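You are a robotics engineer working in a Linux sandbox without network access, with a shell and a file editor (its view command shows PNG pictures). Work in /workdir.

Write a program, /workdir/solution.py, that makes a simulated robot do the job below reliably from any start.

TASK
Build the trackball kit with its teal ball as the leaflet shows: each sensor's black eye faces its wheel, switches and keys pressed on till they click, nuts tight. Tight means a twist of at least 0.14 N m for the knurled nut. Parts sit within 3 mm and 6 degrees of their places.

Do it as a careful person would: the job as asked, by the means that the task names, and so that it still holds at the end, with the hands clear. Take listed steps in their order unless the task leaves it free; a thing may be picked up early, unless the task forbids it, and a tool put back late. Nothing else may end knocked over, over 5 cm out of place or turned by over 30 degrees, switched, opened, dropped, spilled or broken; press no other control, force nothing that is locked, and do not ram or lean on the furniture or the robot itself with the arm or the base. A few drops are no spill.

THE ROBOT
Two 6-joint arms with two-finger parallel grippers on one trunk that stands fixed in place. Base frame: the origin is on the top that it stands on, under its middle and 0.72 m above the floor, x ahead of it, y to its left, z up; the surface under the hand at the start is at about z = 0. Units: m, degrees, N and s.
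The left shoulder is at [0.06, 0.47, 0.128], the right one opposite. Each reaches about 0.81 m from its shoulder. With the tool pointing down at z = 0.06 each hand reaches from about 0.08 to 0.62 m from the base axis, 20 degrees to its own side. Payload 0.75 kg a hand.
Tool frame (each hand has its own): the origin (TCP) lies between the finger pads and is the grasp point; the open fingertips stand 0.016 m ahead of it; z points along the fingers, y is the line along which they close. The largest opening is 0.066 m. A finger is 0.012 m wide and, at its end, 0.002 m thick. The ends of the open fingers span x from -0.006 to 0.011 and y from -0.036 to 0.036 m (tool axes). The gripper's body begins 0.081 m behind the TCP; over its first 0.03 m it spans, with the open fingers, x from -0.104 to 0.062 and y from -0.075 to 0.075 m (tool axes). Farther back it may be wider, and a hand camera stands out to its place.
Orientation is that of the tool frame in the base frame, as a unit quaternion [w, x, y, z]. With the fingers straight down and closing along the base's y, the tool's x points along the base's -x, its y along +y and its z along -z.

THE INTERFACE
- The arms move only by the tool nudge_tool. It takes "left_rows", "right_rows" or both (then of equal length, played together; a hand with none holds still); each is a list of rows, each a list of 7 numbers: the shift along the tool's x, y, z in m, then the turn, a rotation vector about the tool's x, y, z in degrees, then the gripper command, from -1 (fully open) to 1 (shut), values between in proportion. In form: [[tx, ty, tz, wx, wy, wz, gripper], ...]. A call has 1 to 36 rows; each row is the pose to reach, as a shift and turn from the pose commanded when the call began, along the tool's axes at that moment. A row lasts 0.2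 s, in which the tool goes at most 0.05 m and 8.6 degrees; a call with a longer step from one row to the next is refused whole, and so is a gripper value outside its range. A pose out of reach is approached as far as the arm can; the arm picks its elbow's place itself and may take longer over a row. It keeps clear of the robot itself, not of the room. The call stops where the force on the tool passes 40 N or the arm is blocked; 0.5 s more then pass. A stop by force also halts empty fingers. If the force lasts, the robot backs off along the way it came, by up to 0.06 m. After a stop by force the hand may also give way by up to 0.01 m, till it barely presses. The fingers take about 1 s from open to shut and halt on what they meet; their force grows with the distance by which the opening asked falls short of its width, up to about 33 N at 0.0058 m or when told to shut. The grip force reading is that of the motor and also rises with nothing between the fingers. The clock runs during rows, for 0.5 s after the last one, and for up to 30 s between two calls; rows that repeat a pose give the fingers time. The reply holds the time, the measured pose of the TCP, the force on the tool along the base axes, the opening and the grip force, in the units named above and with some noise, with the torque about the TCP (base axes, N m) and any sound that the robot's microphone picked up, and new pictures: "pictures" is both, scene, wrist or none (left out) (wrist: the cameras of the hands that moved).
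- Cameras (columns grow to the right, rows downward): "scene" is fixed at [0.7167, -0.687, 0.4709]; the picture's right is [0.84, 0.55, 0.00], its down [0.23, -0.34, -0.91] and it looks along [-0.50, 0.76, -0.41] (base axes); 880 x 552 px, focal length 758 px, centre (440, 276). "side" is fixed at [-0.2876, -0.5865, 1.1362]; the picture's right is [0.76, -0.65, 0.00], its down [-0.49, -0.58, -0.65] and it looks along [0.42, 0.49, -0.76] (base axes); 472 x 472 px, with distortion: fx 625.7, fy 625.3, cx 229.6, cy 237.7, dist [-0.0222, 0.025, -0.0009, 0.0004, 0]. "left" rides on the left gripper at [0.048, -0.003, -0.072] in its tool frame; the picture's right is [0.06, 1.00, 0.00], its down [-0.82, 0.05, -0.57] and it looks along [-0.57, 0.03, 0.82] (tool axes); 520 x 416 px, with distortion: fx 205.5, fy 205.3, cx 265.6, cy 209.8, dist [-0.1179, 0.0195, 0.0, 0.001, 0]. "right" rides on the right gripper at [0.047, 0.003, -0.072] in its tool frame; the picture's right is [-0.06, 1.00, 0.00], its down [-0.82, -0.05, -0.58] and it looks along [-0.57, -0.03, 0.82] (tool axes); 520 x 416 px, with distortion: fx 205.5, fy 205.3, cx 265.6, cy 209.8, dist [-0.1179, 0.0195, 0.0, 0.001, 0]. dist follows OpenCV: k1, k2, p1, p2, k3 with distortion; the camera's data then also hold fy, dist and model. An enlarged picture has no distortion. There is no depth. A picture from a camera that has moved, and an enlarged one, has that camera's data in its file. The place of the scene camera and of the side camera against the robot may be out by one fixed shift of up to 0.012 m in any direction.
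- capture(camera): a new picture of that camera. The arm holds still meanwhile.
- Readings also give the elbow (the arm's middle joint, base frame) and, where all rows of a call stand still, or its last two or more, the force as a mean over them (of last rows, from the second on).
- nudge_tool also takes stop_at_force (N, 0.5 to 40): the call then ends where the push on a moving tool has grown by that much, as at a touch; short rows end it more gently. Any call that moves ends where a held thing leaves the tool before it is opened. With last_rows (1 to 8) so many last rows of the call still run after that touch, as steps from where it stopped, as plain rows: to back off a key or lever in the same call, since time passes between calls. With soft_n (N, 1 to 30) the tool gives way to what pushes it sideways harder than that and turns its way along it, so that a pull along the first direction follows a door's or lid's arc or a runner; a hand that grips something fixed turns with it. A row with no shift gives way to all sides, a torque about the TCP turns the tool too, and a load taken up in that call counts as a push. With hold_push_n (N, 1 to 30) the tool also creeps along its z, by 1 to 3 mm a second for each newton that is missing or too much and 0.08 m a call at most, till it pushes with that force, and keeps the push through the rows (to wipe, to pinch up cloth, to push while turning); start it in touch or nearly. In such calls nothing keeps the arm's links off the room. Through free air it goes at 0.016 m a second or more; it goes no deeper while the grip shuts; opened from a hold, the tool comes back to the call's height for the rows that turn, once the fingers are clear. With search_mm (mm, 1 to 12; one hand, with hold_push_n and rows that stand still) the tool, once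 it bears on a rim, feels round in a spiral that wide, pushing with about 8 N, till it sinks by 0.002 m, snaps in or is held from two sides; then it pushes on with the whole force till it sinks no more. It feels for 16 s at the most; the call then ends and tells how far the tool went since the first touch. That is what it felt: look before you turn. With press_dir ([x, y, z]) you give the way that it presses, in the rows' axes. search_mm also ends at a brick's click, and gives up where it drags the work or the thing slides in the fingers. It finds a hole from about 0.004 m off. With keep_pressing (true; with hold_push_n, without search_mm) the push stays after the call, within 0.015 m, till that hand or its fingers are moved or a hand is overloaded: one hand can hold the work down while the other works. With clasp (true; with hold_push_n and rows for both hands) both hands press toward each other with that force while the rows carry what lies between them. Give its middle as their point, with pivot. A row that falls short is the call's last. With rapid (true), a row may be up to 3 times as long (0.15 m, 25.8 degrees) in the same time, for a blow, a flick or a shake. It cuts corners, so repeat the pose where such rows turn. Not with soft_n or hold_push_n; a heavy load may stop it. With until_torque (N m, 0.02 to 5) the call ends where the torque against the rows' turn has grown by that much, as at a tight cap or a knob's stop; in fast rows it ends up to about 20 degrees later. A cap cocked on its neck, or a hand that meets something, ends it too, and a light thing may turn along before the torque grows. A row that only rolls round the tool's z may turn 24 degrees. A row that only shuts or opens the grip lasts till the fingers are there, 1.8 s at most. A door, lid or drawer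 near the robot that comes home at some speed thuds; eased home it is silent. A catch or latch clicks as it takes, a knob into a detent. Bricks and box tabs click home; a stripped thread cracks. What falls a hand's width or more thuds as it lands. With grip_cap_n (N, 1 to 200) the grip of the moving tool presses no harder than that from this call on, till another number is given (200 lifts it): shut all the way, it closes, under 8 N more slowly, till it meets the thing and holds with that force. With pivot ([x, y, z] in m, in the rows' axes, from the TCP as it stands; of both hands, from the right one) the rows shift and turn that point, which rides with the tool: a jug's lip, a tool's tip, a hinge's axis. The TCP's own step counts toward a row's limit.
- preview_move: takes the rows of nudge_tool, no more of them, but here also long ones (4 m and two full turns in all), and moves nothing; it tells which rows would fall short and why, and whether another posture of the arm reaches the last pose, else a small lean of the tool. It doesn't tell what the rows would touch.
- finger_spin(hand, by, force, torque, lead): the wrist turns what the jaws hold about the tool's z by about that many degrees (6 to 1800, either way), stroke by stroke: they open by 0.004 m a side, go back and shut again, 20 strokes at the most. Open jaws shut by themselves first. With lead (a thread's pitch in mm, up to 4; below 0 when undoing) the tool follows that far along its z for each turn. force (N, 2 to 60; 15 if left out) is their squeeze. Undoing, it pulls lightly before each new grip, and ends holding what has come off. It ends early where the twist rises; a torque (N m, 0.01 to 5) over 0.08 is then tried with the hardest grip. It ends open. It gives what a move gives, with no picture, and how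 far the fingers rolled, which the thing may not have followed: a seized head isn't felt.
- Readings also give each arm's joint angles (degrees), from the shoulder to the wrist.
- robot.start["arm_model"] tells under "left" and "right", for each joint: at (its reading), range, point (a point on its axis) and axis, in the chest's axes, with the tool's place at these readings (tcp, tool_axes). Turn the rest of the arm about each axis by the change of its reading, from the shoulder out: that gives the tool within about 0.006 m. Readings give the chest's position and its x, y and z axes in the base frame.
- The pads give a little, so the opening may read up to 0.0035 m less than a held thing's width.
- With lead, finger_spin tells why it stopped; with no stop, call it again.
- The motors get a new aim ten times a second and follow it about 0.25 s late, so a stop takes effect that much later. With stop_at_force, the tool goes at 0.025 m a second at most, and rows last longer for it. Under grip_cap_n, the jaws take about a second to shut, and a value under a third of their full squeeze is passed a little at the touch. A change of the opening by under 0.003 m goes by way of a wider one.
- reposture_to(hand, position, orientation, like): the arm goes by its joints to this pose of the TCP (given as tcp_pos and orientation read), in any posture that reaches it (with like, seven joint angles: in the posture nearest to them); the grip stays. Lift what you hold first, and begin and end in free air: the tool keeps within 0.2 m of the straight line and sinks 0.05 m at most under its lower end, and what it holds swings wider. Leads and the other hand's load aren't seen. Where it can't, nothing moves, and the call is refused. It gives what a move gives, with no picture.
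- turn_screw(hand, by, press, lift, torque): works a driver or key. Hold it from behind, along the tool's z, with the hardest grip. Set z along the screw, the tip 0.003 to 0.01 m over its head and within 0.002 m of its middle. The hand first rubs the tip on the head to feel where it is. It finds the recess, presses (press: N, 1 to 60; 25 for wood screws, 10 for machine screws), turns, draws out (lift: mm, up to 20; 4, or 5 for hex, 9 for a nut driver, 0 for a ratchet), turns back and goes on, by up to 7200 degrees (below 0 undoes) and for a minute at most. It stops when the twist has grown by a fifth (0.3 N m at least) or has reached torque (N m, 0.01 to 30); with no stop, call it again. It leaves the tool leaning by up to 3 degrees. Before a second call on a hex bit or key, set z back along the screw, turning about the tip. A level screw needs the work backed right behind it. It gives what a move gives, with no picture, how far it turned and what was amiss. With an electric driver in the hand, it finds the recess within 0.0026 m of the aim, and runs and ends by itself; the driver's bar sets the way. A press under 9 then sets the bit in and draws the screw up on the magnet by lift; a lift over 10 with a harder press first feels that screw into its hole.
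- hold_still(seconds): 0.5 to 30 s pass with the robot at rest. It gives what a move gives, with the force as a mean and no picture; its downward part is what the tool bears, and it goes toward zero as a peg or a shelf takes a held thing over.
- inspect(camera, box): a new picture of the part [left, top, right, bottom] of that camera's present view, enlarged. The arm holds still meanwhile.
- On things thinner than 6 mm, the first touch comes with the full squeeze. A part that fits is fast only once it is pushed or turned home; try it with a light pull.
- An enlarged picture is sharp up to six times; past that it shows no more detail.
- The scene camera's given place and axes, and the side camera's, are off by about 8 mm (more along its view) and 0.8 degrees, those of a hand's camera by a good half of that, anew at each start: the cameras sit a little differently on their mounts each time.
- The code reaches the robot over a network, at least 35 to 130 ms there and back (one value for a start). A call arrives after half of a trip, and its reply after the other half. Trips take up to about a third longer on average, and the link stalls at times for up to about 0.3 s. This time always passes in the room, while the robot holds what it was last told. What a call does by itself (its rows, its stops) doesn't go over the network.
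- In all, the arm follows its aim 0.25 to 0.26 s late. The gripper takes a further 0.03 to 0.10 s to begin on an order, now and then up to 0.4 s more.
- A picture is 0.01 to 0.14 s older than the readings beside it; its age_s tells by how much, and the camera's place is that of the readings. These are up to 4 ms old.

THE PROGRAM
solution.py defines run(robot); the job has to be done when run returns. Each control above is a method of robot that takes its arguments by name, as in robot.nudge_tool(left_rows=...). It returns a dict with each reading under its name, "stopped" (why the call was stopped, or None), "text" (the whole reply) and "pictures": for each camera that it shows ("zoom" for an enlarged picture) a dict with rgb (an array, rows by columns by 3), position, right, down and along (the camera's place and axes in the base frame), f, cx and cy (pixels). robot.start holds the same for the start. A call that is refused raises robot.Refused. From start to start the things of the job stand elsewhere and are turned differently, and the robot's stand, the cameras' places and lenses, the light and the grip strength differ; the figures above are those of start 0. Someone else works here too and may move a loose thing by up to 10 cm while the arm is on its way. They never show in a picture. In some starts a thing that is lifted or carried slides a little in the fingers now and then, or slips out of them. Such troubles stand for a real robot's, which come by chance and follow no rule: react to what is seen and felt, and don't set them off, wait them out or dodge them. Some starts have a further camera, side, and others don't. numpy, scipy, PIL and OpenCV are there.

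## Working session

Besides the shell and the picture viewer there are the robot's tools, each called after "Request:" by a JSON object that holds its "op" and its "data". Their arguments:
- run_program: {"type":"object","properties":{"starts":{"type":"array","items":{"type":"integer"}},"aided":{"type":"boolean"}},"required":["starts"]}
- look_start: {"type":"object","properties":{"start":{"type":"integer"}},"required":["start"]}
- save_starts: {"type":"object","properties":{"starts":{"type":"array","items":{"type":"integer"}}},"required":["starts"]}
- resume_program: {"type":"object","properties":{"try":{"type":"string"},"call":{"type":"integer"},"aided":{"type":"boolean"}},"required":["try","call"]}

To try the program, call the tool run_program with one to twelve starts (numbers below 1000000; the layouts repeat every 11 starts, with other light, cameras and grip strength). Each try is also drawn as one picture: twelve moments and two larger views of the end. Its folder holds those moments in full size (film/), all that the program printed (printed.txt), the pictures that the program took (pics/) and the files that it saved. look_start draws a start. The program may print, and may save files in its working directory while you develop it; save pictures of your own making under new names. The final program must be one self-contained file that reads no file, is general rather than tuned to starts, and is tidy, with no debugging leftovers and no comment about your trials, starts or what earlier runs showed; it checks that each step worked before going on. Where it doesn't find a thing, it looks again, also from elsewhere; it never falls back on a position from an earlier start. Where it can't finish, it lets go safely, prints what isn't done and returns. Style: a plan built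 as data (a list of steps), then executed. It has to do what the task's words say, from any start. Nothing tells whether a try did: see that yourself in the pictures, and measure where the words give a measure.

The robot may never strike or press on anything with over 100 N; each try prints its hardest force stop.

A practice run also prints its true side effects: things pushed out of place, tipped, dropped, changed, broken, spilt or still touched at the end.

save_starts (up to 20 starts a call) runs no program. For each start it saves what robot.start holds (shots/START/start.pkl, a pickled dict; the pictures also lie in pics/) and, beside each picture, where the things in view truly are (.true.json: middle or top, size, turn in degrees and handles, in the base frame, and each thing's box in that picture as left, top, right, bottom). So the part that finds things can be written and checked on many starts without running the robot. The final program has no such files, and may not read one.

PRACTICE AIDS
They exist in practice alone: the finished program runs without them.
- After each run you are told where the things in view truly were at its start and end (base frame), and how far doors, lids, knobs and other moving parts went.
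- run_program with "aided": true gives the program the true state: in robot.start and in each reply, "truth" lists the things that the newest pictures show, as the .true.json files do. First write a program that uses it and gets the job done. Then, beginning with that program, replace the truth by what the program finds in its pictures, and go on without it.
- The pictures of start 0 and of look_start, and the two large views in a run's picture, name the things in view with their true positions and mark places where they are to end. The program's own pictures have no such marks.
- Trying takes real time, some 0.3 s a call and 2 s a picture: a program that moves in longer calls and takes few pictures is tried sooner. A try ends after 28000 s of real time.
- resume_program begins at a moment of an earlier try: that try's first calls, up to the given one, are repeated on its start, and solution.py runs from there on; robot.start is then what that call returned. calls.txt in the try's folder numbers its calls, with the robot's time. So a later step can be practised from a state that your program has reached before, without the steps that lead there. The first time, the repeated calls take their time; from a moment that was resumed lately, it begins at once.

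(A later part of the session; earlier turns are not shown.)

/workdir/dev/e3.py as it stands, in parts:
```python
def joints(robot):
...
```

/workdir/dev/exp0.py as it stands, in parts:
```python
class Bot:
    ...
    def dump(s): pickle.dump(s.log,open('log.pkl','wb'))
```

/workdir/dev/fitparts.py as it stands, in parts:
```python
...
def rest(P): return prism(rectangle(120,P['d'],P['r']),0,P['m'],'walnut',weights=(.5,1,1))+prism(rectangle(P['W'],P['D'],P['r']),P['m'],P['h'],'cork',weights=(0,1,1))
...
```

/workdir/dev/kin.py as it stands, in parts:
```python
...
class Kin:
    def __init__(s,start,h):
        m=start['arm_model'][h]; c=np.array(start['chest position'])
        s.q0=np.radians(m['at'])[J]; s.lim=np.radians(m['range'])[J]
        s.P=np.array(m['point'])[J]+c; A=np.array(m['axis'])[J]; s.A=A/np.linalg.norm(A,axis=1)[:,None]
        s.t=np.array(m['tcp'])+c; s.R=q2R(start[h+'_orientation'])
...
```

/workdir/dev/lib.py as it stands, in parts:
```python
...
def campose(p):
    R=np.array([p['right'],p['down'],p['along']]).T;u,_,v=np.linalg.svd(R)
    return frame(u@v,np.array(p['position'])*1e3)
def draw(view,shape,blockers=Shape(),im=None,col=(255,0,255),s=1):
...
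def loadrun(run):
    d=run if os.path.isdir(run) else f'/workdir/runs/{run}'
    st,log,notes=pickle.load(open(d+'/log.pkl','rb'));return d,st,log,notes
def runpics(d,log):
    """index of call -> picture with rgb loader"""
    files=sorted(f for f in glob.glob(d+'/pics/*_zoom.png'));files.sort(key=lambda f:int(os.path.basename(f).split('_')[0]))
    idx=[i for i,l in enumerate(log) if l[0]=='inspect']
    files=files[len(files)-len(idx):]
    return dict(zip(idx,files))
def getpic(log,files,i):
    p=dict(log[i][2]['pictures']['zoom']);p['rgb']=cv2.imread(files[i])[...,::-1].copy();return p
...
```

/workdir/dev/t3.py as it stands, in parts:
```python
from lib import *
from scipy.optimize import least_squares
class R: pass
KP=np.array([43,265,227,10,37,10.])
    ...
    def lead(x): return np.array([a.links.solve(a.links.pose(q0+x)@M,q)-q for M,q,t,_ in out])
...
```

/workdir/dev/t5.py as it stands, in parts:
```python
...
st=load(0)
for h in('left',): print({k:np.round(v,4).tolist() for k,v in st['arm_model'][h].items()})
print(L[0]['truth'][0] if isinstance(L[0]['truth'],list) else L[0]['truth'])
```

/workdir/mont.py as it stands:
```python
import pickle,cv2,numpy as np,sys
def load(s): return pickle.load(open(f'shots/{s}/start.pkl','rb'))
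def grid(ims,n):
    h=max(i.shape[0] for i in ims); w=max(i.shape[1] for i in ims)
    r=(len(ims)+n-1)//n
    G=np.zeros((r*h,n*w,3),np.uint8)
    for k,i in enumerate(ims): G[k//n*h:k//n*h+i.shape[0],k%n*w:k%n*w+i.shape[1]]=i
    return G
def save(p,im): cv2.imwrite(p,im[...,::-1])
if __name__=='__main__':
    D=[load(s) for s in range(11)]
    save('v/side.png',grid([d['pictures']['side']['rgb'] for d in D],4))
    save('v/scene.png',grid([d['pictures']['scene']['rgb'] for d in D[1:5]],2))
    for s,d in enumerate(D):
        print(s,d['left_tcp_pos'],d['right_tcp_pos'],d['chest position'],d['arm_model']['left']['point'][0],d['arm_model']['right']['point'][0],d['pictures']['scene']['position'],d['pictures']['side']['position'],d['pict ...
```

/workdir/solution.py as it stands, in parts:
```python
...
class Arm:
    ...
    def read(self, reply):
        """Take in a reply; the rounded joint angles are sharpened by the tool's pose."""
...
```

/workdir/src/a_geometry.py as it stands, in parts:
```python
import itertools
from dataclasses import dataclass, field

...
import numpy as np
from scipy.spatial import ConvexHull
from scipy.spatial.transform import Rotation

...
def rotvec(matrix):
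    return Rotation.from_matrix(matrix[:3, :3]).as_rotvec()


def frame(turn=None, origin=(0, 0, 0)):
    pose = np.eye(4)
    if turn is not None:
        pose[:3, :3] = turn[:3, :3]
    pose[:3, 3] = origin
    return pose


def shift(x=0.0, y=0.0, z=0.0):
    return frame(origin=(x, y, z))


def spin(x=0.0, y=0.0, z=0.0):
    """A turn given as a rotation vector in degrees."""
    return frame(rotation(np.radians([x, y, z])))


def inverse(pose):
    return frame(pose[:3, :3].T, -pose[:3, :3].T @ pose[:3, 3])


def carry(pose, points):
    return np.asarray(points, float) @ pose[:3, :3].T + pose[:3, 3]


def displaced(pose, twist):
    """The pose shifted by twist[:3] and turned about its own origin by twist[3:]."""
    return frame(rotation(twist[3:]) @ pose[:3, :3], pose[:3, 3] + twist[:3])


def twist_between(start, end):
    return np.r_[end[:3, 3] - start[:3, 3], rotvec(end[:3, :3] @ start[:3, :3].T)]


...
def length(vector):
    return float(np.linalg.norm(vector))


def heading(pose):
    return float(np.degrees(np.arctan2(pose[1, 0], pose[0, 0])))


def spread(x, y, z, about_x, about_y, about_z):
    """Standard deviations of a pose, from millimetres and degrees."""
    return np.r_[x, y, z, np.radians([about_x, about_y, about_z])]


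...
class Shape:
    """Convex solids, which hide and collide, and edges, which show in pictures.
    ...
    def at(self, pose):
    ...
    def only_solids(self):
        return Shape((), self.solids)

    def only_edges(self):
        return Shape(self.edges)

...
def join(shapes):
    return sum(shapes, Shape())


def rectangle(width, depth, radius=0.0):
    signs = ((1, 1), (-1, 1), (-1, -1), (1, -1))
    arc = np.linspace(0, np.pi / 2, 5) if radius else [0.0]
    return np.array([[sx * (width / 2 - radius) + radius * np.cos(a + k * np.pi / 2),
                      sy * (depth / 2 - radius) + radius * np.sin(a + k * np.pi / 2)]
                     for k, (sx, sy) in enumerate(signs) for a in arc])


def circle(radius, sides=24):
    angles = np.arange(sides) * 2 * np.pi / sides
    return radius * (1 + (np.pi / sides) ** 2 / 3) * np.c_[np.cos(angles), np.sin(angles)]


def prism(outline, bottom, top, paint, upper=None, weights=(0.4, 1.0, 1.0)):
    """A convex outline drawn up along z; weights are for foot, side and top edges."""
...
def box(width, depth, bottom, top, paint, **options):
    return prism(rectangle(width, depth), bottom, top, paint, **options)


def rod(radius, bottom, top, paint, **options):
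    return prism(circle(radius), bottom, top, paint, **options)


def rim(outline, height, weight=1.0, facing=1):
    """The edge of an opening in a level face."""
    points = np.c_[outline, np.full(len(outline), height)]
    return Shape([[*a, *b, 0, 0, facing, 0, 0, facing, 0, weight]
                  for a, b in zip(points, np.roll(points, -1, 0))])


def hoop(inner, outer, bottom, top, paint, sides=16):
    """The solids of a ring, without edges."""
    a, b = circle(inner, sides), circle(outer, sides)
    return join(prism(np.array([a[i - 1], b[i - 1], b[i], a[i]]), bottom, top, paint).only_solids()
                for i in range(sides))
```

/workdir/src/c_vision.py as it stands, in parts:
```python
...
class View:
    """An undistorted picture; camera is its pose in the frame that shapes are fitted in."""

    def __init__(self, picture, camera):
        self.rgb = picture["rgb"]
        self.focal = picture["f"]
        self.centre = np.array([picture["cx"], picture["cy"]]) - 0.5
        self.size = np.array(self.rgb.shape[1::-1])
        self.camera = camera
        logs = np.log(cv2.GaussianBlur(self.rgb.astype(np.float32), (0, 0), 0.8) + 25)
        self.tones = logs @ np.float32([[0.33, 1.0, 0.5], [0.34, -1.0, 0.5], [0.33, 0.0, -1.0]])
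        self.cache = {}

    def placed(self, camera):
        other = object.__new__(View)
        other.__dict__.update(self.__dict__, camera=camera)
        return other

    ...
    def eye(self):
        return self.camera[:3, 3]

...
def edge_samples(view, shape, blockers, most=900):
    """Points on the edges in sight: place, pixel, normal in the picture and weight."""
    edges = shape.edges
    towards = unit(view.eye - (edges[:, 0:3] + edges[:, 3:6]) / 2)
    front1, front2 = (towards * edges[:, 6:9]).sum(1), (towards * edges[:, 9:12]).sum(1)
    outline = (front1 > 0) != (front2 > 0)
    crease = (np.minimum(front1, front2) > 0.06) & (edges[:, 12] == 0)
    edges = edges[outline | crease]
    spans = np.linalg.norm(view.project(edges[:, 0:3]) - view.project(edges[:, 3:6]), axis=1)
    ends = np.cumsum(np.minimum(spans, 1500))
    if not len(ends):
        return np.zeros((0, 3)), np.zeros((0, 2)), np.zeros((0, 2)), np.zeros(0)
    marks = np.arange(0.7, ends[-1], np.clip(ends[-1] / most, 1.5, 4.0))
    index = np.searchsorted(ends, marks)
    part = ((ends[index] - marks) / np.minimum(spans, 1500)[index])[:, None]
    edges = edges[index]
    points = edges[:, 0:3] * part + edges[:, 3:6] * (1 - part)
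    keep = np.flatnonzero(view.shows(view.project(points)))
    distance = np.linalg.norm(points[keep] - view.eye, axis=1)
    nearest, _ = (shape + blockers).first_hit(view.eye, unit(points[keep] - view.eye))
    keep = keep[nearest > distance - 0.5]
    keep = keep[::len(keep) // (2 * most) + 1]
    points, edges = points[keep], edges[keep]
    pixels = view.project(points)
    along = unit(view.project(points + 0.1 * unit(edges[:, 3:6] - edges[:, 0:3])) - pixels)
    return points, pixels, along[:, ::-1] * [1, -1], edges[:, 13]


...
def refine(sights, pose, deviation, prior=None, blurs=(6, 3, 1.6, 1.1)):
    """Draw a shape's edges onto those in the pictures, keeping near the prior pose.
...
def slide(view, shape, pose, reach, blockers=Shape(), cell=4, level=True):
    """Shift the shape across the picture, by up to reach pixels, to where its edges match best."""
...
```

View /workdir/v/a.png

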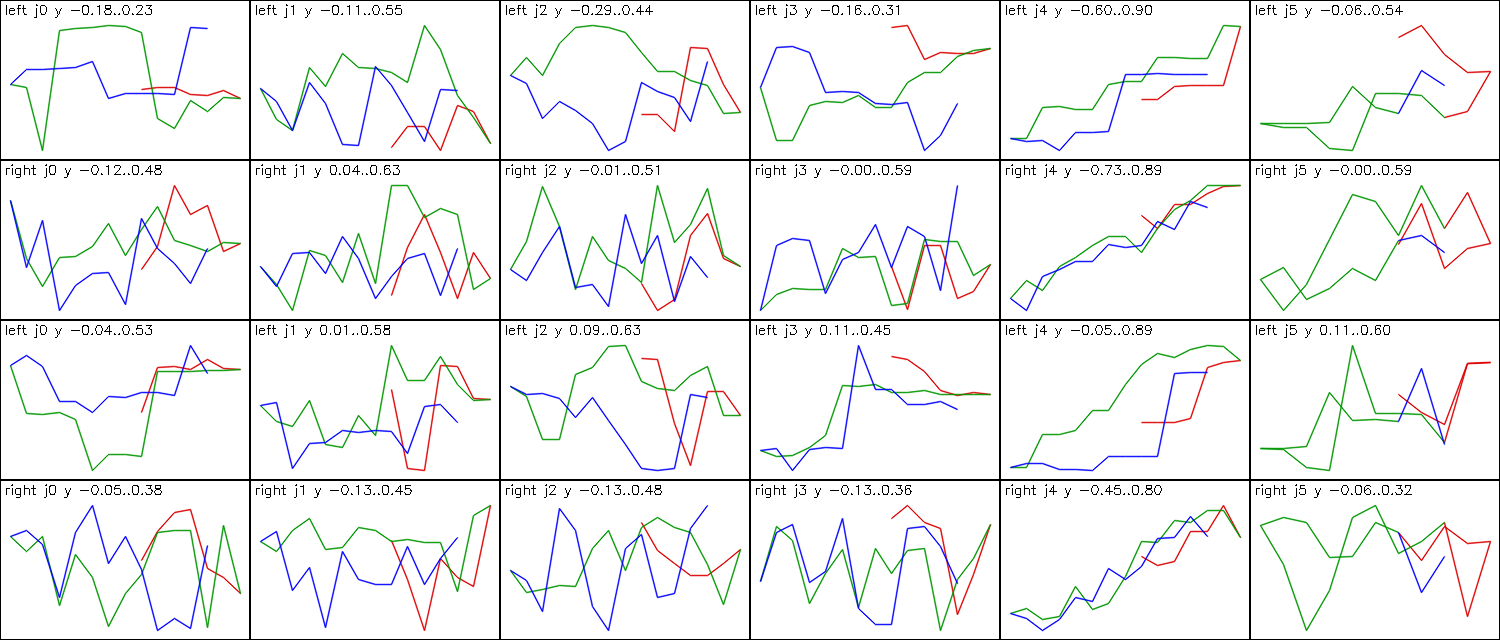

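```bash
cd /workdir && mkdir -p old && cp src/d_arm.py old/d_arm0.py && python - <<'EOF'
s=open('src/a_geometry.py').read()
s=s.replace('''def circle(radius, sides=24):''','''def span(left, right, near, far):
    return np.array([[right, far], [left, far], [left, near], [right, near]])


def teeth(tip, root, count):
    angles = np.arange(2 * count) * np.pi / count
    return np.c_[np.cos(angles), np.sin(angles)] * np.tile([tip, root], count)[:, None]


def circle(radius, sides=24):''')
s=s.replace('''def rim(outline, height, weight=1.0, facing=1):
    """The edge of an opening in a level face."""
    points = np.c_[outline, np.full(len(outline), height)]''','''def rim(outline, height, weight=1.0, facing=1):
    """An edge drawn on a level face, such as that of an opening."""
    points = np.c_[outline, np.full(len(outline), height)]''')
open('src/a_geometry.py','w').write(s)
EOF
cat > src/b_kit.py <<'EOF'


# ---------------------------------------------------------------- the kit and the robot's body
# The kit's frame lies on the table midway between the posts; its y points away from the wrist rest.

BASE_TOP, AXLE, BOARD_SEAT, PLATE_SEAT = 14.0, 34.0, 19.0, 46.0
KEY_ROW, KEY_SPACING, POST_SPACING, REST_ROW = -76.0, 28.0, 57.0, -120.0
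ALONG_X = spin(y=90)
ROLLER_LINES = (shift(y=24.5), spin(z=-90) @ shift(y=-24.5))
IDLER_LINE = spin(z=45) @ shift(y=-24.5)
ALL_EDGES = (1.0, 1.0, 1.0)


def pair(shape, x, y=0.0):
    return shape.at(shift(-x, y)) + shape.at(shift(x, y))


def forks(*places):
    """Forks along x, for an axle through the origin."""
    root, tip = span(-1.45, 1.45, 2.3, 6), span(-1.45, 1.45, 4.15, 6)
    prong = (prism(root, -2, 1.2, "blue", weights=(0, 0.7, 0))
             + prism(root, 1.2, 4.5, "blue", upper=tip, weights=(0, 1, 1)))
    fork = box(2.9, 12, -20, -2, "blue", weights=(0.3, 1, 0)) + prong + prong.at(spin(z=180))
    return join(fork.at(shift(x)) for x in places)


def switch_shape(paint):
    return box(14, 14, 0, 13.3, paint) + box(4.9, 4.9, 13.3, 20.8, paint, weights=(0.3, 0.5, 0.5))


def cap_shape(paint):
    return prism(rectangle(26, 26, 2.6), 0, 14.3, paint, upper=rectangle(25.5, 25.5, 2.6))


ROLLER_FORKS, IDLER_FORKS = forks(-9.8, 9.8, 23.5), forks(-9.8, 9.8)
SLOT = box(9.8, 24.8, 0, 13.3, "blue")
POST = (rod(6.9, BASE_TOP, PLATE_SEAT, "steel", weights=(0.2, 0.5, 1))
        + rod(2.45, PLATE_SEAT, 69.5, "steel", weights=(0, 1, 0)))
PEG = rod(4.9, BASE_TOP, BOARD_SEAT, "blue") + rod(2, BOARD_SEAT, 26, "blue", weights=(0, 0.5, 0))
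BASE = (prism(rectangle(149.5, 196, 13) + [0, -46.5], 0, BASE_TOP, "slate", weights=(0.2, 0.2, 0.5))
        + join((ROLLER_FORKS.at(shift(z=AXLE)) + SLOT.at(shift(42, 0, BASE_TOP))).at(line)
               for line in ROLLER_LINES)
        + IDLER_FORKS.at(IDLER_LINE @ shift(z=AXLE))
        + pair(box(16, 24, BASE_TOP, BOARD_SEAT, "blue"), KEY_SPACING, KEY_ROW)
        + pair(PEG, 50, KEY_ROW) + pair(POST, POST_SPACING)
        + pair(rod(2.5, BASE_TOP, 23, "steel", weights=(0, 0.5, 0)), 40, REST_ROW))

SENSOR = (box(3, 18, 0, 29, "green", weights=(0.7, 1, 1))
          + prism(span(-7.45, -1.5, -4.95, 4.95), 14.8, 24.7, "black", weights=ALL_EDGES)
          + prism(span(1.5, 7.45, -4.95, 4.95), 14.8, 24.7, "white", weights=ALL_EDGES))
ROLLER = (rod(6, -7.5, 7.5, "black", weights=ALL_EDGES) + rod(2, -13.5, 28, "steel", weights=(1, 1, 0))
          + rod(11, 28, 32, "white", weights=ALL_EDGES)).at(ALONG_X)
IDLER = (rod(6, -7.5, 7.5, "red", weights=ALL_EDGES)
         + rod(2, -13.5, 13.5, "steel", weights=ALL_EDGES)).at(ALONG_X)
BOARD = (prism(rectangle(112, 34, 2), 0, 1.6, "green", weights=(0.2, 0.2, 1))
         + pair(box(20.5, 20.5, 1.6, 7, "black") + rim(rectangle(17.3, 17.3), 7, 0.3), KEY_SPACING)
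         + pair(rim(circle(2.45), 1.6), 50)
         + prism(span(-5.95, 5.95, 2, 16), 1.6, 14.6, "steel")
         + prism(span(-5, 5, -12, -3), 1.6, 3.1, "black"))
PLATE = (prism(rectangle(142, 94, 8), 0, 10, "walnut").only_edges()
         + join(prism(outline, 0, 10, "walnut").only_solids().at(spin(z=turn)) for turn in (0, 180)
                for outline in (rectangle(43, 94, 8) + [49.5, 0], span(-36, 36, 28, 47),
                                np.array([[28, 28], [12, 28], [28, 12]]),
                                np.array([[-28, 28], [-28, 12], [-12, 28]])))
         + hoop(26.7, 29.6, 0, 15, "brass") + rod(29.9, 10, 15, "brass").only_edges()
         + rim(circle(26.7, 48), 15) + pair(rim(circle(3), 10), POST_SPACING))
RING = (hoop(30.8, 36.9, 0, 8.6, "orange", sides=24)
        + join(rim(circle(30.8, 48), height, weight) + rim(teeth(38, 37, 24), height, weight)
               for height, weight in ((0, 0.3), (8.6, 1))))
NUT = (rod(10.4, 3, 15, "steel", weights=(0.3, 0.3, 0)) + rod(7, 0, 3, "steel").only_solids()
       + rim(circle(2.92), 15, 1.5) + rim(teeth(11, 10, 16), 15))
REST = (prism(rectangle(120, 37.6, 7.6), 0, 15, "walnut", weights=(0.4, 1, 0.6))
        + prism(rectangle(119.4, 37.6, 7.6), 15, 22.8, "cork", weights=(0, 1, 1)))
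BALL_RADIUS = 26.0
BALL = join(prism(circle(BALL_RADIUS * np.cos(low), 32), BALL_RADIUS * np.sin(low),
                  BALL_RADIUS * np.sin(high), "teal", upper=circle(BALL_RADIUS * np.cos(high), 32))
            for low, high in itertools.pairwise(np.linspace(-1.5, 1.5, 13))).only_solids()

FINGERTIP = 16.0  # how far the fingers reach ahead of the TCP


def finger_shape(width):
    """Both fingers at an opening, in the tool's frame; only their ends have edges."""
    def section(sign, back, front, inner, outer):
        return span(back, front, *sorted([sign * (width / 2 + inner), sign * (width / 2 + outer)]))

    shape = Shape()
    for sign in (1, -1):
        tip, waist = section(sign, -1.5, 8.5, -0.07, 1.43), section(sign, -12.34, 14.35, 2.96, 15.06)
        shape += prism(waist, -14, FINGERTIP, "finger", upper=tip, weights=(0, 1, 2))
        shape += (prism(section(sign, -24, 21, 5.5, 29), -44, -14, "finger", upper=waist)
                  + prism(section(sign, -27, 31, 6, 31), -64, -44, "finger")
                  + prism(section(sign, -17, 22, 8, 31), -81, -64, "finger")).only_solids()
    return shape
EOF
cat > src/d_arm.py <<'EOF'


# ---------------------------------------------------------------- the arms

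DOWN = spin(y=180)
JOINTS = [0, 1, 3, 4, 5, 6]
FULL_OPENING = 66.0
FRICTION = np.radians([0.28, 0.55, 0.40, 0.15, 0.06, 0.35])  # lag of each joint behind its aim
STIFFNESS = 1000 * np.array([43.0, 265, 227, 10, 37, 10])  # N mm for a radian


def camera_pose(picture):
    axes = np.array([picture["right"], picture["down"], picture["along"]]).T
    return frame(Rotation.from_matrix(axes).as_matrix(), 1000 * np.asarray(picture["position"]))


class Linkage:
    """Kinematics of one arm: waist, shoulder, elbow and a wrist of roll, pitch and roll."""

    def __init__(self, start, side):
        model = start["arm_model"][side]
        points = 1000 * np.array(model["point"])[JOINTS]
        self.limits = np.radians(model["range"])[JOINTS]
        self.shoulder = points[1] + np.round(1000 * np.array(start["chest position"]))
        self.upper, self.fore = length(points[2] - points[1]), length(points[4] - points[2])
        self.hand = length(1000 * np.array(model["tcp"]) - points[4])
        outward, _, upward = carry(spin(z=model["at"][0]), points[2] - points[1])
        self.crook = np.arctan2(outward, upward) - np.radians(model["at"][1])

    def pose(self, angles):
        waist, shoulder, elbow, twist, pitch, roll = np.degrees(angles)
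        lean = angles[1] + self.crook
        return (shift(*self.shoulder) @ spin(z=-waist)
                @ shift(self.upper * np.sin(lean), 0, self.upper * np.cos(lean))
                @ spin(y=shoulder + elbow) @ shift(z=self.fore)
                @ spin(z=-twist) @ spin(y=pitch) @ spin(z=-roll) @ shift(z=self.hand))

    def rates(self, angles):
        """The tool's twist for a turn of each joint."""
        here = self.pose(angles)
        return np.array([twist_between(here, self.pose(angles + 1e-4 * one)) for one in np.eye(6)]).T / 1e-4

    def solve(self, poses):
        """Joint angles, elbow up, for one tool pose or a stack of them."""
        x, y, z = np.moveaxis(poses[..., :3, 3] - self.hand * poses[..., :3, 2] - self.shoulder, -1, 0)
        bearing, radius = np.arctan2(y, x), np.hypot(x, y)
        bend = np.arccos(np.clip((radius ** 2 + z ** 2 - self.upper ** 2 - self.fore ** 2)
                                 / (2 * self.upper * self.fore), -1, 1))
        lean = np.arctan2(radius, z) - np.arctan2(self.fore * np.sin(bend), self.upper + self.fore * np.cos(bend))
        forearm = Rotation.from_euler("ZY", np.stack([bearing, lean + bend], -1)).as_matrix()
        wrist = np.swapaxes(forearm, -1, -2) @ poses[..., :3, :3]
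        return np.stack([-bearing, lean - self.crook, bend + self.crook,
                         -np.arctan2(wrist[..., 1, 2], wrist[..., 0, 2]),
                         np.arccos(np.clip(wrist[..., 2, 2], -1, 1)),
                         -np.arctan2(wrist[..., 2, 1], -wrist[..., 2, 0])], -1)

    def leeway(self, angles):
        """Degrees left before a joint's limit, the stretched elbow or the straight wrist."""
        low = np.maximum(self.limits[:, 0], np.radians([-180, -180, 20, -180, 8, -180]))
        high = np.minimum(self.limits[:, 1], np.radians([180, 180, 160, 180, 180, 180]))
        return np.degrees(np.minimum(angles - low, high - angles).min(-1))
EOF
cat > dev/t6.py <<'EOF'
from lib import *
for s in (100,101,105):
  d,st,log,notes=loadrun(f'011_start{s}')
  for h in('left','right'):
    K=Linkage(st,h);E=[];Q=[];M=[]
    for i,(name,kw,r) in enumerate(log):
        if name=='nudge_tool' and h+'_rows' in kw:
            w,x,y,z=r[h+'_orientation'];T=frame(Rotation.from_quat([x,y,z,w]).as_matrix(),1000*np.array(r[h+'_tcp_pos']));q=np.radians(r[h+'_joint angles'])[JOINTS]
            E.append(twist_between(K.pose(q),T)*[1,1,1,57,57,57]);Q.append(np.degrees(K.solve(T)-q))
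        if name=='inspect' and kw['camera']==h: m=inverse(T)@camera_pose(r['pictures']['zoom']);M.append(m)
    w,x,y,z=st[h+'_orientation'];T=frame(Rotation.from_quat([x,y,z,w]).as_matrix(),1000*np.array(st[h+'_tcp_pos']));m0=inverse(T)@camera_pose(st['pictures'][h])
    M=np.array([twist_between(m0,m) for m in M])*[1,1,1,57,57,57]
    print(np.array([K.upper,K.fore,K.hand,np.degrees(K.crook)]),np.mean(E,0),np.abs(Q).max(),M.mean(0),M.std(0))
seen=set()
for name,kw,r in log:
    if name=='inspect' and str(kw['box']) not in seen: seen.add(str(kw['box']));p=r['pictures']['zoom'];print(kw,p['f'],p['cx'],p['cy'])
print(p);print({k:v for k,v in st['pictures']['left'].items()})
EOF
python dev/t6.py
```

```text
[305.88 299.98 199.74  11.23] [ 0.04  0.02  0.03 -0.   -0.01  0.01] 0.20623874607979453 [-0.51 -0.23 -0.19 -0.05 -0.   -0.03] [0.26 0.21 0.1  0.04 0.07 0.05]
[305.89 299.96 199.76 -54.27] [173.7  464.15  11.65  -2.02  -0.03  11.09] 286.9192865638844 [ 0.67 -0.11 -0.14  0.13 -0.11  0.12] [0.29 0.27 0.11 0.09 0.06 0.05]
[305.88 299.99 199.74  11.22] [-0.01 -0.03 -0.03 -0.01 -0.    0.06] 0.1774552324150595 [ 0.16 -0.67  0.03  0.08  0.    0.02] [0.31 0.28 0.11 0.05 0.03 0.03]
[305.83 300.04 199.74 -33.69] [123.71 541.95 -28.4   -1.32  -0.03   7.2 ] 287.27584515627535 [ 0.58  0.14 -0.23 -0.02  0.07 -0.1 ] [0.47 0.58 0.15 0.04 0.06 0.03]
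[305.85 299.95 199.74  11.23] [-0.01  0.03  0.04 -0.   -0.02  0.04] 0.18364670697616625 [-0.07 -0.53  0.04 -0.02  0.13  0.05] [0.4  0.42 0.12 0.07 0.1  0.03]
[305.85 300.02 199.74  11.22] [  0.02 728.91   0.02   0.38  -0.07  28.47] 287.09122067077925 [ 0.28  0.7  -0.27 -0.09 -0.01  0.02] [0.46 0.52 0.12 0.06 0.09 0.03]
{'camera': 'left', 'box': [30, 0, 280, 200]} 349.6 490.3 433.9
{'camera': 'left', 'box': [250, 0, 500, 200]} 351.6 34.0 434.0
{'camera': 'left', 'box': [170, 120, 370, 280]} 506.9 248.3 234.9
{'camera': 'left', 'box': [110, 0, 420, 248]} 286.5 262.5 356.4
{'camera': 'left', 'box': [70, 80, 460, 392]} 226.9 262.3 171.1
{'camera': 'scene', 'box': [309, 114, 459, 264]} 2790.6 646.1 596.2
{'camera': 'scene', 'box': [202, 0, 562, 314]} 1333.1 542.0 485.2
{'position': array([0.24, 1.24, 0.69]), 'right': array([-1.  ,  0.02,  0.  ]), 'down': array([ 0.01,  0.48, -0.88]), 'along': array([-0.02, -0.88, -0.48]), 'f': 1333.1, 'cx': 542.0, 'cy': 485.2, 'age_s': 0.034}
{'position': array([0.29, 0.35, 0.36]), 'right': array([-0.06,  1.  ,  0.01]), 'down': array([0.83, 0.05, 0.56]), 'along': array([ 0.56,  0.04, -0.83]), 'f': 205.5, 'cx': 265.6, 'cy': 209.8, 'fy': 205.3, 'dist': array([-0.12,  0.02,  0.  ,  0.  ,  0.  ]), 'model': 'radial', 'age_s': 0.045}
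```

```bash
cd /workdir && python - <<'EOF'
s=open('src/d_arm.py').read()
s=s.replace('''        self.limits = np.radians(model["range"])[JOINTS]
''','''        mirror = -model["axis"][0][2]
        self.signs = np.array([mirror, 1, 1, mirror, 1, mirror])
        self.limits = np.radians(model["range"])[JOINTS]
''').replace('spin(z=model["at"][0])','spin(z=mirror * model["at"][0])')
open('src/d_arm.py','w').write(s)
EOF
cat > dev/t6.py <<'EOF'
from lib import *
for s in (101,):
  d,st,log,notes=loadrun(f'011_start{s}')
  for h in('right',):
    K=Linkage(st,h);E=[];Q=[];M=[]
    for i,(name,kw,r) in enumerate(log):
        if name=='nudge_tool' and h+'_rows' in kw:
            w,x,y,z=r[h+'_orientation'];T=frame(Rotation.from_quat([x,y,z,w]).as_matrix(),1000*np.array(r[h+'_tcp_pos']));q=np.radians(r[h+'_joint angles'])[JOINTS]*K.signs
            E.append(twist_between(K.pose(q),T)*[1,1,1,57,57,57]);Q.append(np.degrees(K.solve(T)-q))
        if name=='inspect' and kw['camera']==h: m=inverse(T)@camera_pose(r['pictures']['zoom']);print(m[:3,3],np.degrees(rotvec(m)),T[:3,3],round(heading(T)))
    print(np.mean(E,0),np.std(E,0),np.std(Q,0))
print([x.tolist() for x in list(r['pictures']['zoom'].values())[:3]])
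EOF
python dev/t6.py
```

```text
[ 47.62   3.57 -71.72] [-26.89 -28.54  90.21] [ 298.7 -468.8  199.9] 90
[ 47.62   3.57 -71.72] [-26.89 -28.54  90.21] [ 298.7 -468.8  199.9] 90
[ 47.19   3.79 -71.96] [-26.78 -28.43  90.28] [ 298.5 -312.1  196.3] 90
[ 47.19   3.79 -71.96] [-26.78 -28.42  90.28] [ 298.5 -312.1  196.3] 90
[ 47.37   3.34 -72.  ] [-26.88 -28.51  90.3 ] [ 299.4 -147.7  199.2] 90
[ 47.37   3.34 -72.  ] [-26.88 -28.51  90.3 ] [ 299.4 -147.7  199.2] 90
[ 47.37   3.34 -72.  ] [-26.88 -28.51  90.31] [ 299.5 -147.5  199.3] 90
[ 47.49   3.2  -71.72] [-26.94 -28.45  90.27] [ 300.1 -147.   199.6] 90
[ 47.39   3.5  -71.8 ] [-26.97 -28.49  90.25] [ 299.9 -147.1  199.7] 90
[ 46.59   2.25 -71.9 ] [-26.91 -28.47  90.24] [344.1 -29.5 121.2] 180
[ 47.81   1.86 -71.7 ] [-26.92 -28.61  90.2 ] [310.5 -20.2  96.3] -90
[ 48.56   2.81 -71.5 ] [-26.87 -28.57  90.22] [280.4 -20.1 110.1] -10
[ 46.72   2.58 -71.77] [-26.9  -28.45  90.25] [ 300.5 -101.6  181.6] 180
[-0.04 -0.02  0.05 -0.   -0.02 -0.06] [0.24 0.25 0.33 0.06 0.07 0.05] [0.05 0.05 0.07 0.07 0.07 0.06]
[[0.6711, -0.6878, 0.4174], [0.8656, 0.5007, 0.0], [0.2028, -0.3507, -0.9143]]
```

```bash
cd /workdir && cat >> src/d_arm.py <<'EOF'

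    def between(self, start, end, parts):
        """Tool poses on the way: straight, but bowed round the shoulder, and turned by the joints."""
        first, last = self.solve(start), self.solve(end)
        nearest = min(300.0, *(length((pose[:3, 3] - self.shoulder)[:2]) for pose in (start, end)))
        poses = []
        for part in parts:
            place = (1 - part) * start[:3, 3] + part * end[:3, 3] - self.shoulder
            place[:2] *= max(1.0, nearest / length(place[:2]))
            jointwise = self.pose((1 - part) * first + part * last)
            straight = frame(jointwise, place + self.shoulder)
            poses.append(straight if self.leeway(self.solve(straight)) > -2 else jointwise)
        return np.array(poses)


class Arm:
    """One arm, moved by true poses: the offsets and the friction of its joints are allowed for."""

    def __init__(self, robot, side):
        self.robot, self.side = robot, side
        self.links = Linkage(robot.start, side)
        self.offsets = np.zeros(6)  # true joint angles less the readings
        self.lead = np.zeros(6)  # the motors' aims less the readings
        self.grip = -1.0
        self.read(robot.start)
        self.lens = robot.start["pictures"][side]
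        self.mount = inverse(self.pose) @ camera_pose(self.lens)
        self.table_tone = None

    def read(self, reply):
        self.reply = reply
        w, x, y, z = reply[self.side + "_orientation"]
        self.angles = self.links.solve(frame(Rotation.from_quat([x, y, z, w]).as_matrix(),
                                             1000 * np.array(reply[self.side + "_tcp_pos"])))
        self.width = 1000 * reply[self.side + "_gripper_width"]
        return reply

    @property
    def pose(self):
        return self.links.pose(self.angles + self.offsets)

    def angles_for(self, poses):
        return self.links.solve(poses) - self.offsets

    def leeway(self, poses):
        return self.links.leeway(self.angles_for(poses))

    def send(self, aims, **options):
        """Play joint aims as rows; what the joints fail to follow is kept as their lead."""
        start = inverse(self.links.pose(self.angles + self.lead))
        steps = [start @ self.links.pose(aim) for aim in aims]
        rows = [np.r_[step[:3, 3] / 1000, np.degrees(rotvec(step)), self.grip].tolist() for step in steps]
        self.read(self.robot.nudge_tool(**{self.side + "_rows": rows}, **options))
        self.lead = np.zeros(6) if self.reply["stopped"] else aims[-1] - self.angles
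        return self.reply

    def framed(self, view):
        """The view with its camera and the fingers where the present calibration puts them."""
        tool = self.links.pose(view.angles + self.offsets)
        return view.placed(tool @ self.mount, finger_shape(view.width).only_solids().at(tool))

    def snap(self, box):
        picture = self.robot.inspect(camera=self.side, box=[int(edge) for edge in box])["pictures"]["zoom"]
        return self.framed(View(picture, self))

    def look(self, point, radius):
        """An enlarged picture of the space within radius of a point."""
        x, y, depth = carry(inverse(self.pose @ self.mount), point)
        flat = (np.array([x, y]) + radius * np.array([[-1.25, 0], [0, -1], [1.25, 0], [0, 1]])) / depth
        squared = np.minimum((flat ** 2).sum(1, keepdims=True), 3.0)
        k1, k2 = self.lens["dist"][:2]
        pixels = flat * (1 + k1 * squared + k2 * squared ** 2) * self.lens["f"] + [self.lens["cx"], self.lens["cy"]]
        whole = np.array(self.lens["rgb"].shape[1::-1])
        half = whole / 2 * np.clip((np.ptp(pixels, axis=0) / whole).max(), 1 / 6, 1)
        middle = np.clip(pixels.mean(0), half, whole - half)
        return self.snap(np.r_[middle - half, middle + half])
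EOF
python - <<'EOF'
s=open('/workdir/src/c_vision.py').read()
s=s.replace('''    """An undistorted picture; camera is its pose in the frame that shapes are fitted in."""

    def __init__(self, picture, camera):
        self.rgb = picture["rgb"]''','''    """An undistorted picture from a hand, with the arm's state when it was taken.

    The camera and the fingers are given in the frame that shapes are fitted in.
    """

    def __init__(self, picture, arm):
        self.arm, self.angles, self.width = arm, arm.angles, arm.width
        self.rgb = picture["rgb"]''')
s=s.replace("        self.camera = camera\n","        self.camera, self.fingers = arm.mount, Shape()\n")
s=s.replace('''    def placed(self, camera):
        other = object.__new__(View)
        other.__dict__.update(self.__dict__, camera=camera)
        return other''','''    def placed(self, camera, fingers=Shape()):
        other = copy.copy(self)
        other.camera, other.fingers = camera, fingers
        return other''')
s=s.replace("(shape + blockers).first_hit","(shape + blockers + view.fingers).first_hit")
open('/workdir/src/c_vision.py','w').write(s)
s=open('/workdir/src/a_geometry.py').read()
s=s.replace("import itertools\n","import copy\nimport itertools\n").replace("from scipy.spatial import ConvexHull\n","from scipy.optimize import least_squares\n")
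open('/workdir/src/a_geometry.py','w').write(s)
EOF
cat > src/e_calibration.py <<'EOF'


# ---------------------------------------------------------------- calibration

MOUNT_SPREAD = spread(4, 4, 6, 0.3, 0.3, 0.3)
OFFSET_SPREAD = np.radians([1, 1, 1, 3, 2, 5])
SIGHTING_NOISE = spread(0.2, 0.2, 0.3, 0.08, 0.08, 0.08)


def fit_fingers(arm, views):
    """Where the fingers truly are in the frame that the camera's given place takes for the tool's."""
    sights = [(view.placed(arm.mount), finger_shape(view.width), Shape()) for view in views]
    view, shape, _ = sights[len(sights) // 2]
    guesses = [slide(view, shape, shift(*depth * arm.mount[:3, 2]), 90, level=False)[1]
               for depth in range(-12, 13, 4)]
    return max((refine(sights, guess, MOUNT_SPREAD, prior=np.eye(4), blurs=(10, 6, 3, 1.6, 1.1))
                for guess in guesses), key=lambda fit: fit.quality)


def whitener(information, noise):
    covariance = np.linalg.inv(information) + np.diag(noise ** 2)
    return np.linalg.cholesky(np.linalg.inv(covariance)).T


def adjust_arms(arms, sightings, base):
    """Set the joint offsets and camera mounts that make all sightings of the base agree; give its pose."""
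    seen = [(view, inverse(view.camera) @ fit.pose, whitener(fit.information + 1e-3 * np.eye(6), SIGHTING_NOISE))
            for view, fit in sightings]

    def unpack(values):
        for arm, own in zip(arms, values[3:].reshape(-1, 12)):
            arm.offsets = own[:6]
            arm.mount = inverse(displaced(np.eye(4), own[6:])) @ arm.finger_mount
        return displaced(base, np.r_[values[:2], 0, 0, 0, values[2]])

    def misfit(values):
        pose = unpack(values)
        errors = [np.r_[own[:6] / OFFSET_SPREAD, arm.finger_weight @ own[6:]]
                  for arm, own in zip(arms, values[3:].reshape(-1, 12))]
        for view, in_camera, weight in seen:
            camera = view.arm.links.pose(view.angles + view.arm.offsets) @ view.arm.mount
            errors.append(weight @ twist_between(pose, camera @ in_camera))
        return np.concatenate(errors)

    start = np.concatenate([np.zeros(3)] + [np.r_[arm.offsets, np.zeros(6)] for arm in arms])
    rough = least_squares(misfit, start, x_scale="jac", max_nfev=8).x
    return unpack(least_squares(misfit, rough, x_scale="jac", loss="soft_l1", f_scale=2.0, max_nfev=12).x)


def set_mount(arm, views):
    fit = fit_fingers(arm, views)
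    arm.mount = arm.finger_mount = inverse(fit.pose) @ arm.mount
    arm.finger_weight = whitener(fit.information + np.diag(MOUNT_SPREAD ** -2.0), SIGHTING_NOISE / 2)
    return fit.quality
EOF
cat >> dev/lib.py <<'EOF'
class Rb: pass
def replay(run):
    """arms and a function giving the view of call i"""
    d,st,log,notes=loadrun(run);F=runpics(d,log);r=Rb();r.start=st;A={h:Arm(r,h) for h in('left','right')}
    def view(i):
        a=A[log[i][1]['camera']];a.read(next((log[j][2] for j in range(i,-1,-1) if 'left_tcp_pos' in log[j][2]),st));return a.framed(View(getpic(log,F,i),a))
    return A,view,st,log,notes
D57=np.array([1,1,1,57.3,57.3,57.3])
EOF
cat > dev/cal1.py <<'EOF'
from lib import *
out={};R=[];X=[]
for s in range(100,111):
    A,view,st,log,notes=replay(f'011_start{s}');t=st['truth'][0]
    base=shift(*np.array(t['centre'][:2])*1e3)@spin(z=t['yaw'])@shift(y=46.5);b0=base;S=[]
    for h,a in A.items():
        set_mount(a,[view(x[0]-1) for x in notes if x[1]=='fingers' and x[2]==h])
        if len(sys.argv)>1: a.finger_weight=whitener(a.finger_weight.T@a.finger_weight,spread(2,2,0,0,0,0))
        for x in notes:
            if x[1] in('base','leaflet') and x[2]==h:
                v=view(x[0]-1)
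                f=max((refine([(v,BASE,Shape())],slide(v,BASE,base@spin(z=k),50)[1],spread(20,20,10,3,3,5),prior=base,blurs=(8,5,3,1.6,1.1)) for k in(-6,-3,0,3,6)),key=lambda f:f.quality)
                if f.quality>.45: S.append((v,f))
    base=adjust_arms(list(A.values()),S,base)
    e=np.array([twist_between(base,v.arm.framed(v).camera@inverse(v.camera)@f.pose)*D57 for v,f in S]);R.append(e)
    X+=[twist_between(np.eye(4),a.finger_mount@inverse(a.mount))*D57 for a in A.values()]
    print(s,np.array([f.quality for v,f in S]),(twist_between(b0,base)*D57)[[0,1,5]],*[np.degrees(a.offsets).round(1) for a in A.values()])
    out[s]=base,{h:(a.offsets,a.mount) for h,a in A.items()}
print(np.vstack(R).std(0),np.mean(X,0),np.std(X,0))
if len(sys.argv)==1: pickle.dump(out,open('dev/cal1.pkl','wb'))
EOF
python dev/cal1.py x | tail -1 & python dev/cal1.py > /tmp/o.txt; wait; cat /tmp/o.txt
```

```text
[0.18 0.19 0.27 0.14 0.15 0.06] [-0.01  0.01 -0.01  0.01  0.02 -0.  ] [0.14 0.14 0.01 0.05 0.07 0.03]
100 [0.72 0.71 0.73 0.67 0.72 0.72 0.75 0.67] [ 3.08 -0.44 -0.12] [-0.3 -0.1  0.4  0.8 -1.   1.9] [-0.5 -0.2  0.3  0.7 -2.1 -1.7]
101 [0.69 0.66 0.7  0.63 0.7  0.68 0.68 0.63] [-3.43  0.42  0.61] [-0.3 -0.2  0.2  0.6  0.9 -2.1] [ 0.3 -0.   0.4 -0.5  0.9  1.5]
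102 [0.69 0.66 0.68 0.61 0.71 0.68 0.73 0.62] [ 0.15 -0.24  0.06] [ 0.  -0.1  0.2  0.1 -0.3 -5.3] [-0.7  0.2  0.   1.5 -0.7 -1.1]
103 [0.73 0.77 0.76 0.67 0.7  0.69 0.76 0.64] [-1.13  0.49  0.11] [ 0.9  0.3  0.1 -2.2 -0.9 -4. ] [-0.6  0.5 -0.3  1.1 -0.1  1.5]
104 [0.73 0.68 0.71 0.65 0.75 0.74 0.74 0.68] [ 1.11  1.87 -0.44] [-0.5 -0.3  0.9  0.5 -0.4  1.6] [ 0.9 -0.1  0.1 -2.8 -0.5  4. ]
105 [0.74 0.68 0.71 0.65 0.73 0.71 0.72 0.64] [-4.57 -3.26 -0.2 ] [-0.8 -0.3  0.3  3.1  0.7  3.5] [-0.3 -0.   0.7  1.7  1.4  0.3]
106 [0.67 0.69 0.72 0.64 0.66 0.67 0.72 0.61] [-0.84  4.37  0.7 ] [ 0.2  0.   0.7 -2.   0.2  1.2] [ 0.1 -0.  -0.2 -2.  -0.8 -1.3]
107 [0.73 0.69 0.71 0.71 0.75 0.77 0.76 0.67] [-0.6   2.83  0.72] [-1.9 -0.3  0.5  2.8  2.   0.3] [-0.7  0.1  0.3  0.2 -1.4 -3.6]
108 [0.69 0.73 0.74 0.67 0.65 0.63 0.66 0.61] [-6.35  0.5  -0.49] [-1.1 -0.3  0.8  3.   1.3  1.2] [ 0.7 -0.1  0.1 -2.2  1.8  0.5]
109 [0.73 0.7  0.72 0.7  0.71 0.74 0.74 0.66] [-1.22  4.92  0.37] [ 0.6  0.2  0.3 -3.   0.6  0.2] [ 0.2 -0.   0.2 -2.3 -1.3 -4.9]
110 [0.73 0.74 0.74 0.67 0.7  0.66 0.7  0.61] [0.78 0.14 0.23] [-1.4 -0.2  0.1  5.  -0.4 -3.7] [ 0.5 -0.4 -0.1 -3.9 -1.1  0.1]
[0.22 0.28 0.32 0.37 0.15 0.06] [-0.   -0.   -0.01  0.01  0.01 -0.  ] [0.03 0.03 0.01 0.08 0.07 0.04]
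```

```bash
cd /workdir && python - <<'EOF'
s=open('/workdir/src/e_calibration.py').read()
a=s.index("    start = np.concatenate");b=s.index("def set_mount")
s=s[:a]+'''    values = np.concatenate([np.zeros(3)] + [np.r_[arm.offsets, np.zeros(6)] for arm in arms])
    for tolerance in (1000, 30, 5, 2.5, 2.5, 2.5):
        errors = misfit(values)
        trust = (1 + (errors / tolerance) ** 2) ** -0.5
        rates = np.array([misfit(values + 1e-5 * one) - errors for one in np.eye(len(values))]) / 1e-5
        values = values - np.linalg.lstsq((rates * trust).T, errors * trust, rcond=None)[0]
    return unpack(values)


'''+s[b:]
open('/workdir/src/e_calibration.py','w').write(s)
EOF
sed -i '/least_squares/d' src/a_geometry.py
python dev/cal1.py x | tail -1 & python dev/cal1.py > /tmp/o.txt; wait; cut -d']' -f2- /tmp/o.txt
```

```text
[0.17 0.18 0.27 0.14 0.15 0.06] [-0.02  0.   -0.01  0.01  0.02  0.  ] [0.14 0.14 0.01 0.05 0.07 0.02]
 [ 3.09 -0.43 -0.12] [-0.3 -0.1  0.4  0.8 -1.   1.9] [-0.5 -0.2  0.3  0.7 -2.1 -1.7]
 [-3.42  0.43  0.61] [-0.3 -0.2  0.2  0.6  0.9 -2.1] [ 0.3 -0.   0.4 -0.5  0.9  1.5]
 [ 0.15 -0.24  0.06] [ 0.  -0.1  0.2  0.1 -0.3 -5.3] [-0.7  0.2  0.   1.5 -0.7 -1.1]
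 [-1.15  0.47  0.12] [ 0.9  0.3  0.1 -2.2 -0.8 -4. ] [-0.6  0.5 -0.3  1.1 -0.1  1.5]
 [ 1.1   1.87 -0.44] [-0.5 -0.3  0.9  0.5 -0.4  1.6] [ 0.9 -0.1  0.1 -2.8 -0.5  4. ]
 [-4.57 -3.26 -0.2 ] [-0.8 -0.3  0.3  3.1  0.7  3.5] [-0.3 -0.   0.7  1.7  1.4  0.3]
 [-0.84  4.38  0.7 ] [ 0.2  0.   0.7 -2.   0.2  1.2] [ 0.1 -0.  -0.2 -2.  -0.8 -1.3]
 [-0.58  2.84  0.72] [-1.9 -0.3  0.5  2.8  2.   0.3] [-0.7  0.1  0.3  0.2 -1.4 -3.6]
 [-6.34  0.5  -0.49] [-1.1 -0.3  0.8  3.   1.3  1.2] [ 0.7 -0.1  0.1 -2.2  1.8  0.5]
 [-1.21  4.94  0.37] [ 0.6  0.2  0.3 -3.   0.6  0.2] [ 0.2 -0.   0.2 -2.3 -1.3 -4.9]
 [9.2  0.95 0.01] [-2.6 -0.6  0.8  5.5 -1.6 -5.3] [ 1.4 -0.6  0.5 -4.2 -2.6  0.9]
 [-0.    0.   -0.01  0.01  0.01  0.  ] [0.03 0.01 0.01 0.07 0.07 0.03]
```

```bash
cd /workdir && cat > dev/t7.py <<'EOF'
from lib import *
s=110
A,view,st,log,notes=replay(f'011_start{s}');t=st['truth'][0];ims=[]
base=shift(*np.array(t['centre'][:2])*1e3)@spin(z=t['yaw'])@shift(y=46.5);b0=base;S=[]
for h,a in A.items():
    V=[view(x[0]-1) for x in notes if x[1]=='fingers' and x[2]==h];f=fit_fingers(a,V);print(f.quality,twist_between(np.eye(4),f.pose)*D57)
    set_mount(a,V)
    for x in notes:
        if x[1] in('base','leaflet') and x[2]==h:
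            v=view(x[0]-1)
            f=max((refine([(v,BASE,Shape())],slide(v,BASE,base@spin(z=k),50)[1],spread(20,20,10,3,3,5),prior=base,blurs=(8,5,3,1.6,1.1)) for k in(-6,-3,0,3,6)),key=lambda f:f.quality)
            S.append((v,f));print(twist_between(base,f.pose)*D57)
for k in range(2):
  base=adjust_arms(list(A.values()),S,base)
  print(np.array([twist_between(base,v.arm.framed(v).camera@inverse(v.camera)@f.pose)*D57 for v,f in S]))
EOF
python dev/t7.py
```

```text
0.8352289252427924 [-2.01 -1.94 -2.68 -0.23 -0.44 -0.01]
[11.13 10.23 -1.48  4.43 -3.59  2.43]
[10.    9.26  2.03  4.19 -3.97  1.94]
[11.57 10.82  3.64  4.03 -4.    1.94]
[20.75 18.58 -2.85  4.08 -3.45  2.39]
0.8809983519945376 [ 1.99 -6.67 -1.94 -0.2   0.06  0.02]
[ 10.41 -16.53  -8.19  -4.69  -1.86   0.84]
[ 10.37 -13.99  -6.08  -4.64  -2.38   1.04]
[ 12.01 -14.17  -4.53  -4.43  -2.64   1.14]
[ 13.16 -21.57 -11.74  -4.64  -1.94   0.77]
[[ 0.05  0.04 -0.11  0.03 -0.01  0.05]
 [ 0.03  0.08  0.35  0.09 -0.04 -0.01]
 [-0.04 -0.06 -0.13  0.21  0.03  0.04]
 [-0.06 -0.05 -0.4  -0.32  0.08  0.02]
 [ 0.1  -0.11  0.23 -0.12  0.08  0.05]
 [ 0.05  0.05  0.16 -0.18 -0.16 -0.1 ]
 [ 0.03 -0.14 -0.05 -0.13 -0.14 -0.04]
 [-0.13  0.02 -0.05 -0.05 -0.05 -0.05]]
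[[ 0.05  0.04 -0.11  0.03 -0.01  0.05]
 [ 0.03  0.08  0.35  0.09 -0.04 -0.01]
 [-0.04 -0.06 -0.13  0.21  0.03  0.04]
 [-0.06 -0.05 -0.4  -0.32  0.08  0.02]
 [ 0.1  -0.11  0.23 -0.12  0.08  0.05]
 [ 0.05  0.05  0.16 -0.18 -0.16 -0.1 ]
 [ 0.03 -0.14 -0.05 -0.13 -0.14 -0.04]
 [-0.13  0.02 -0.05 -0.05 -0.05 -0.05]]
```

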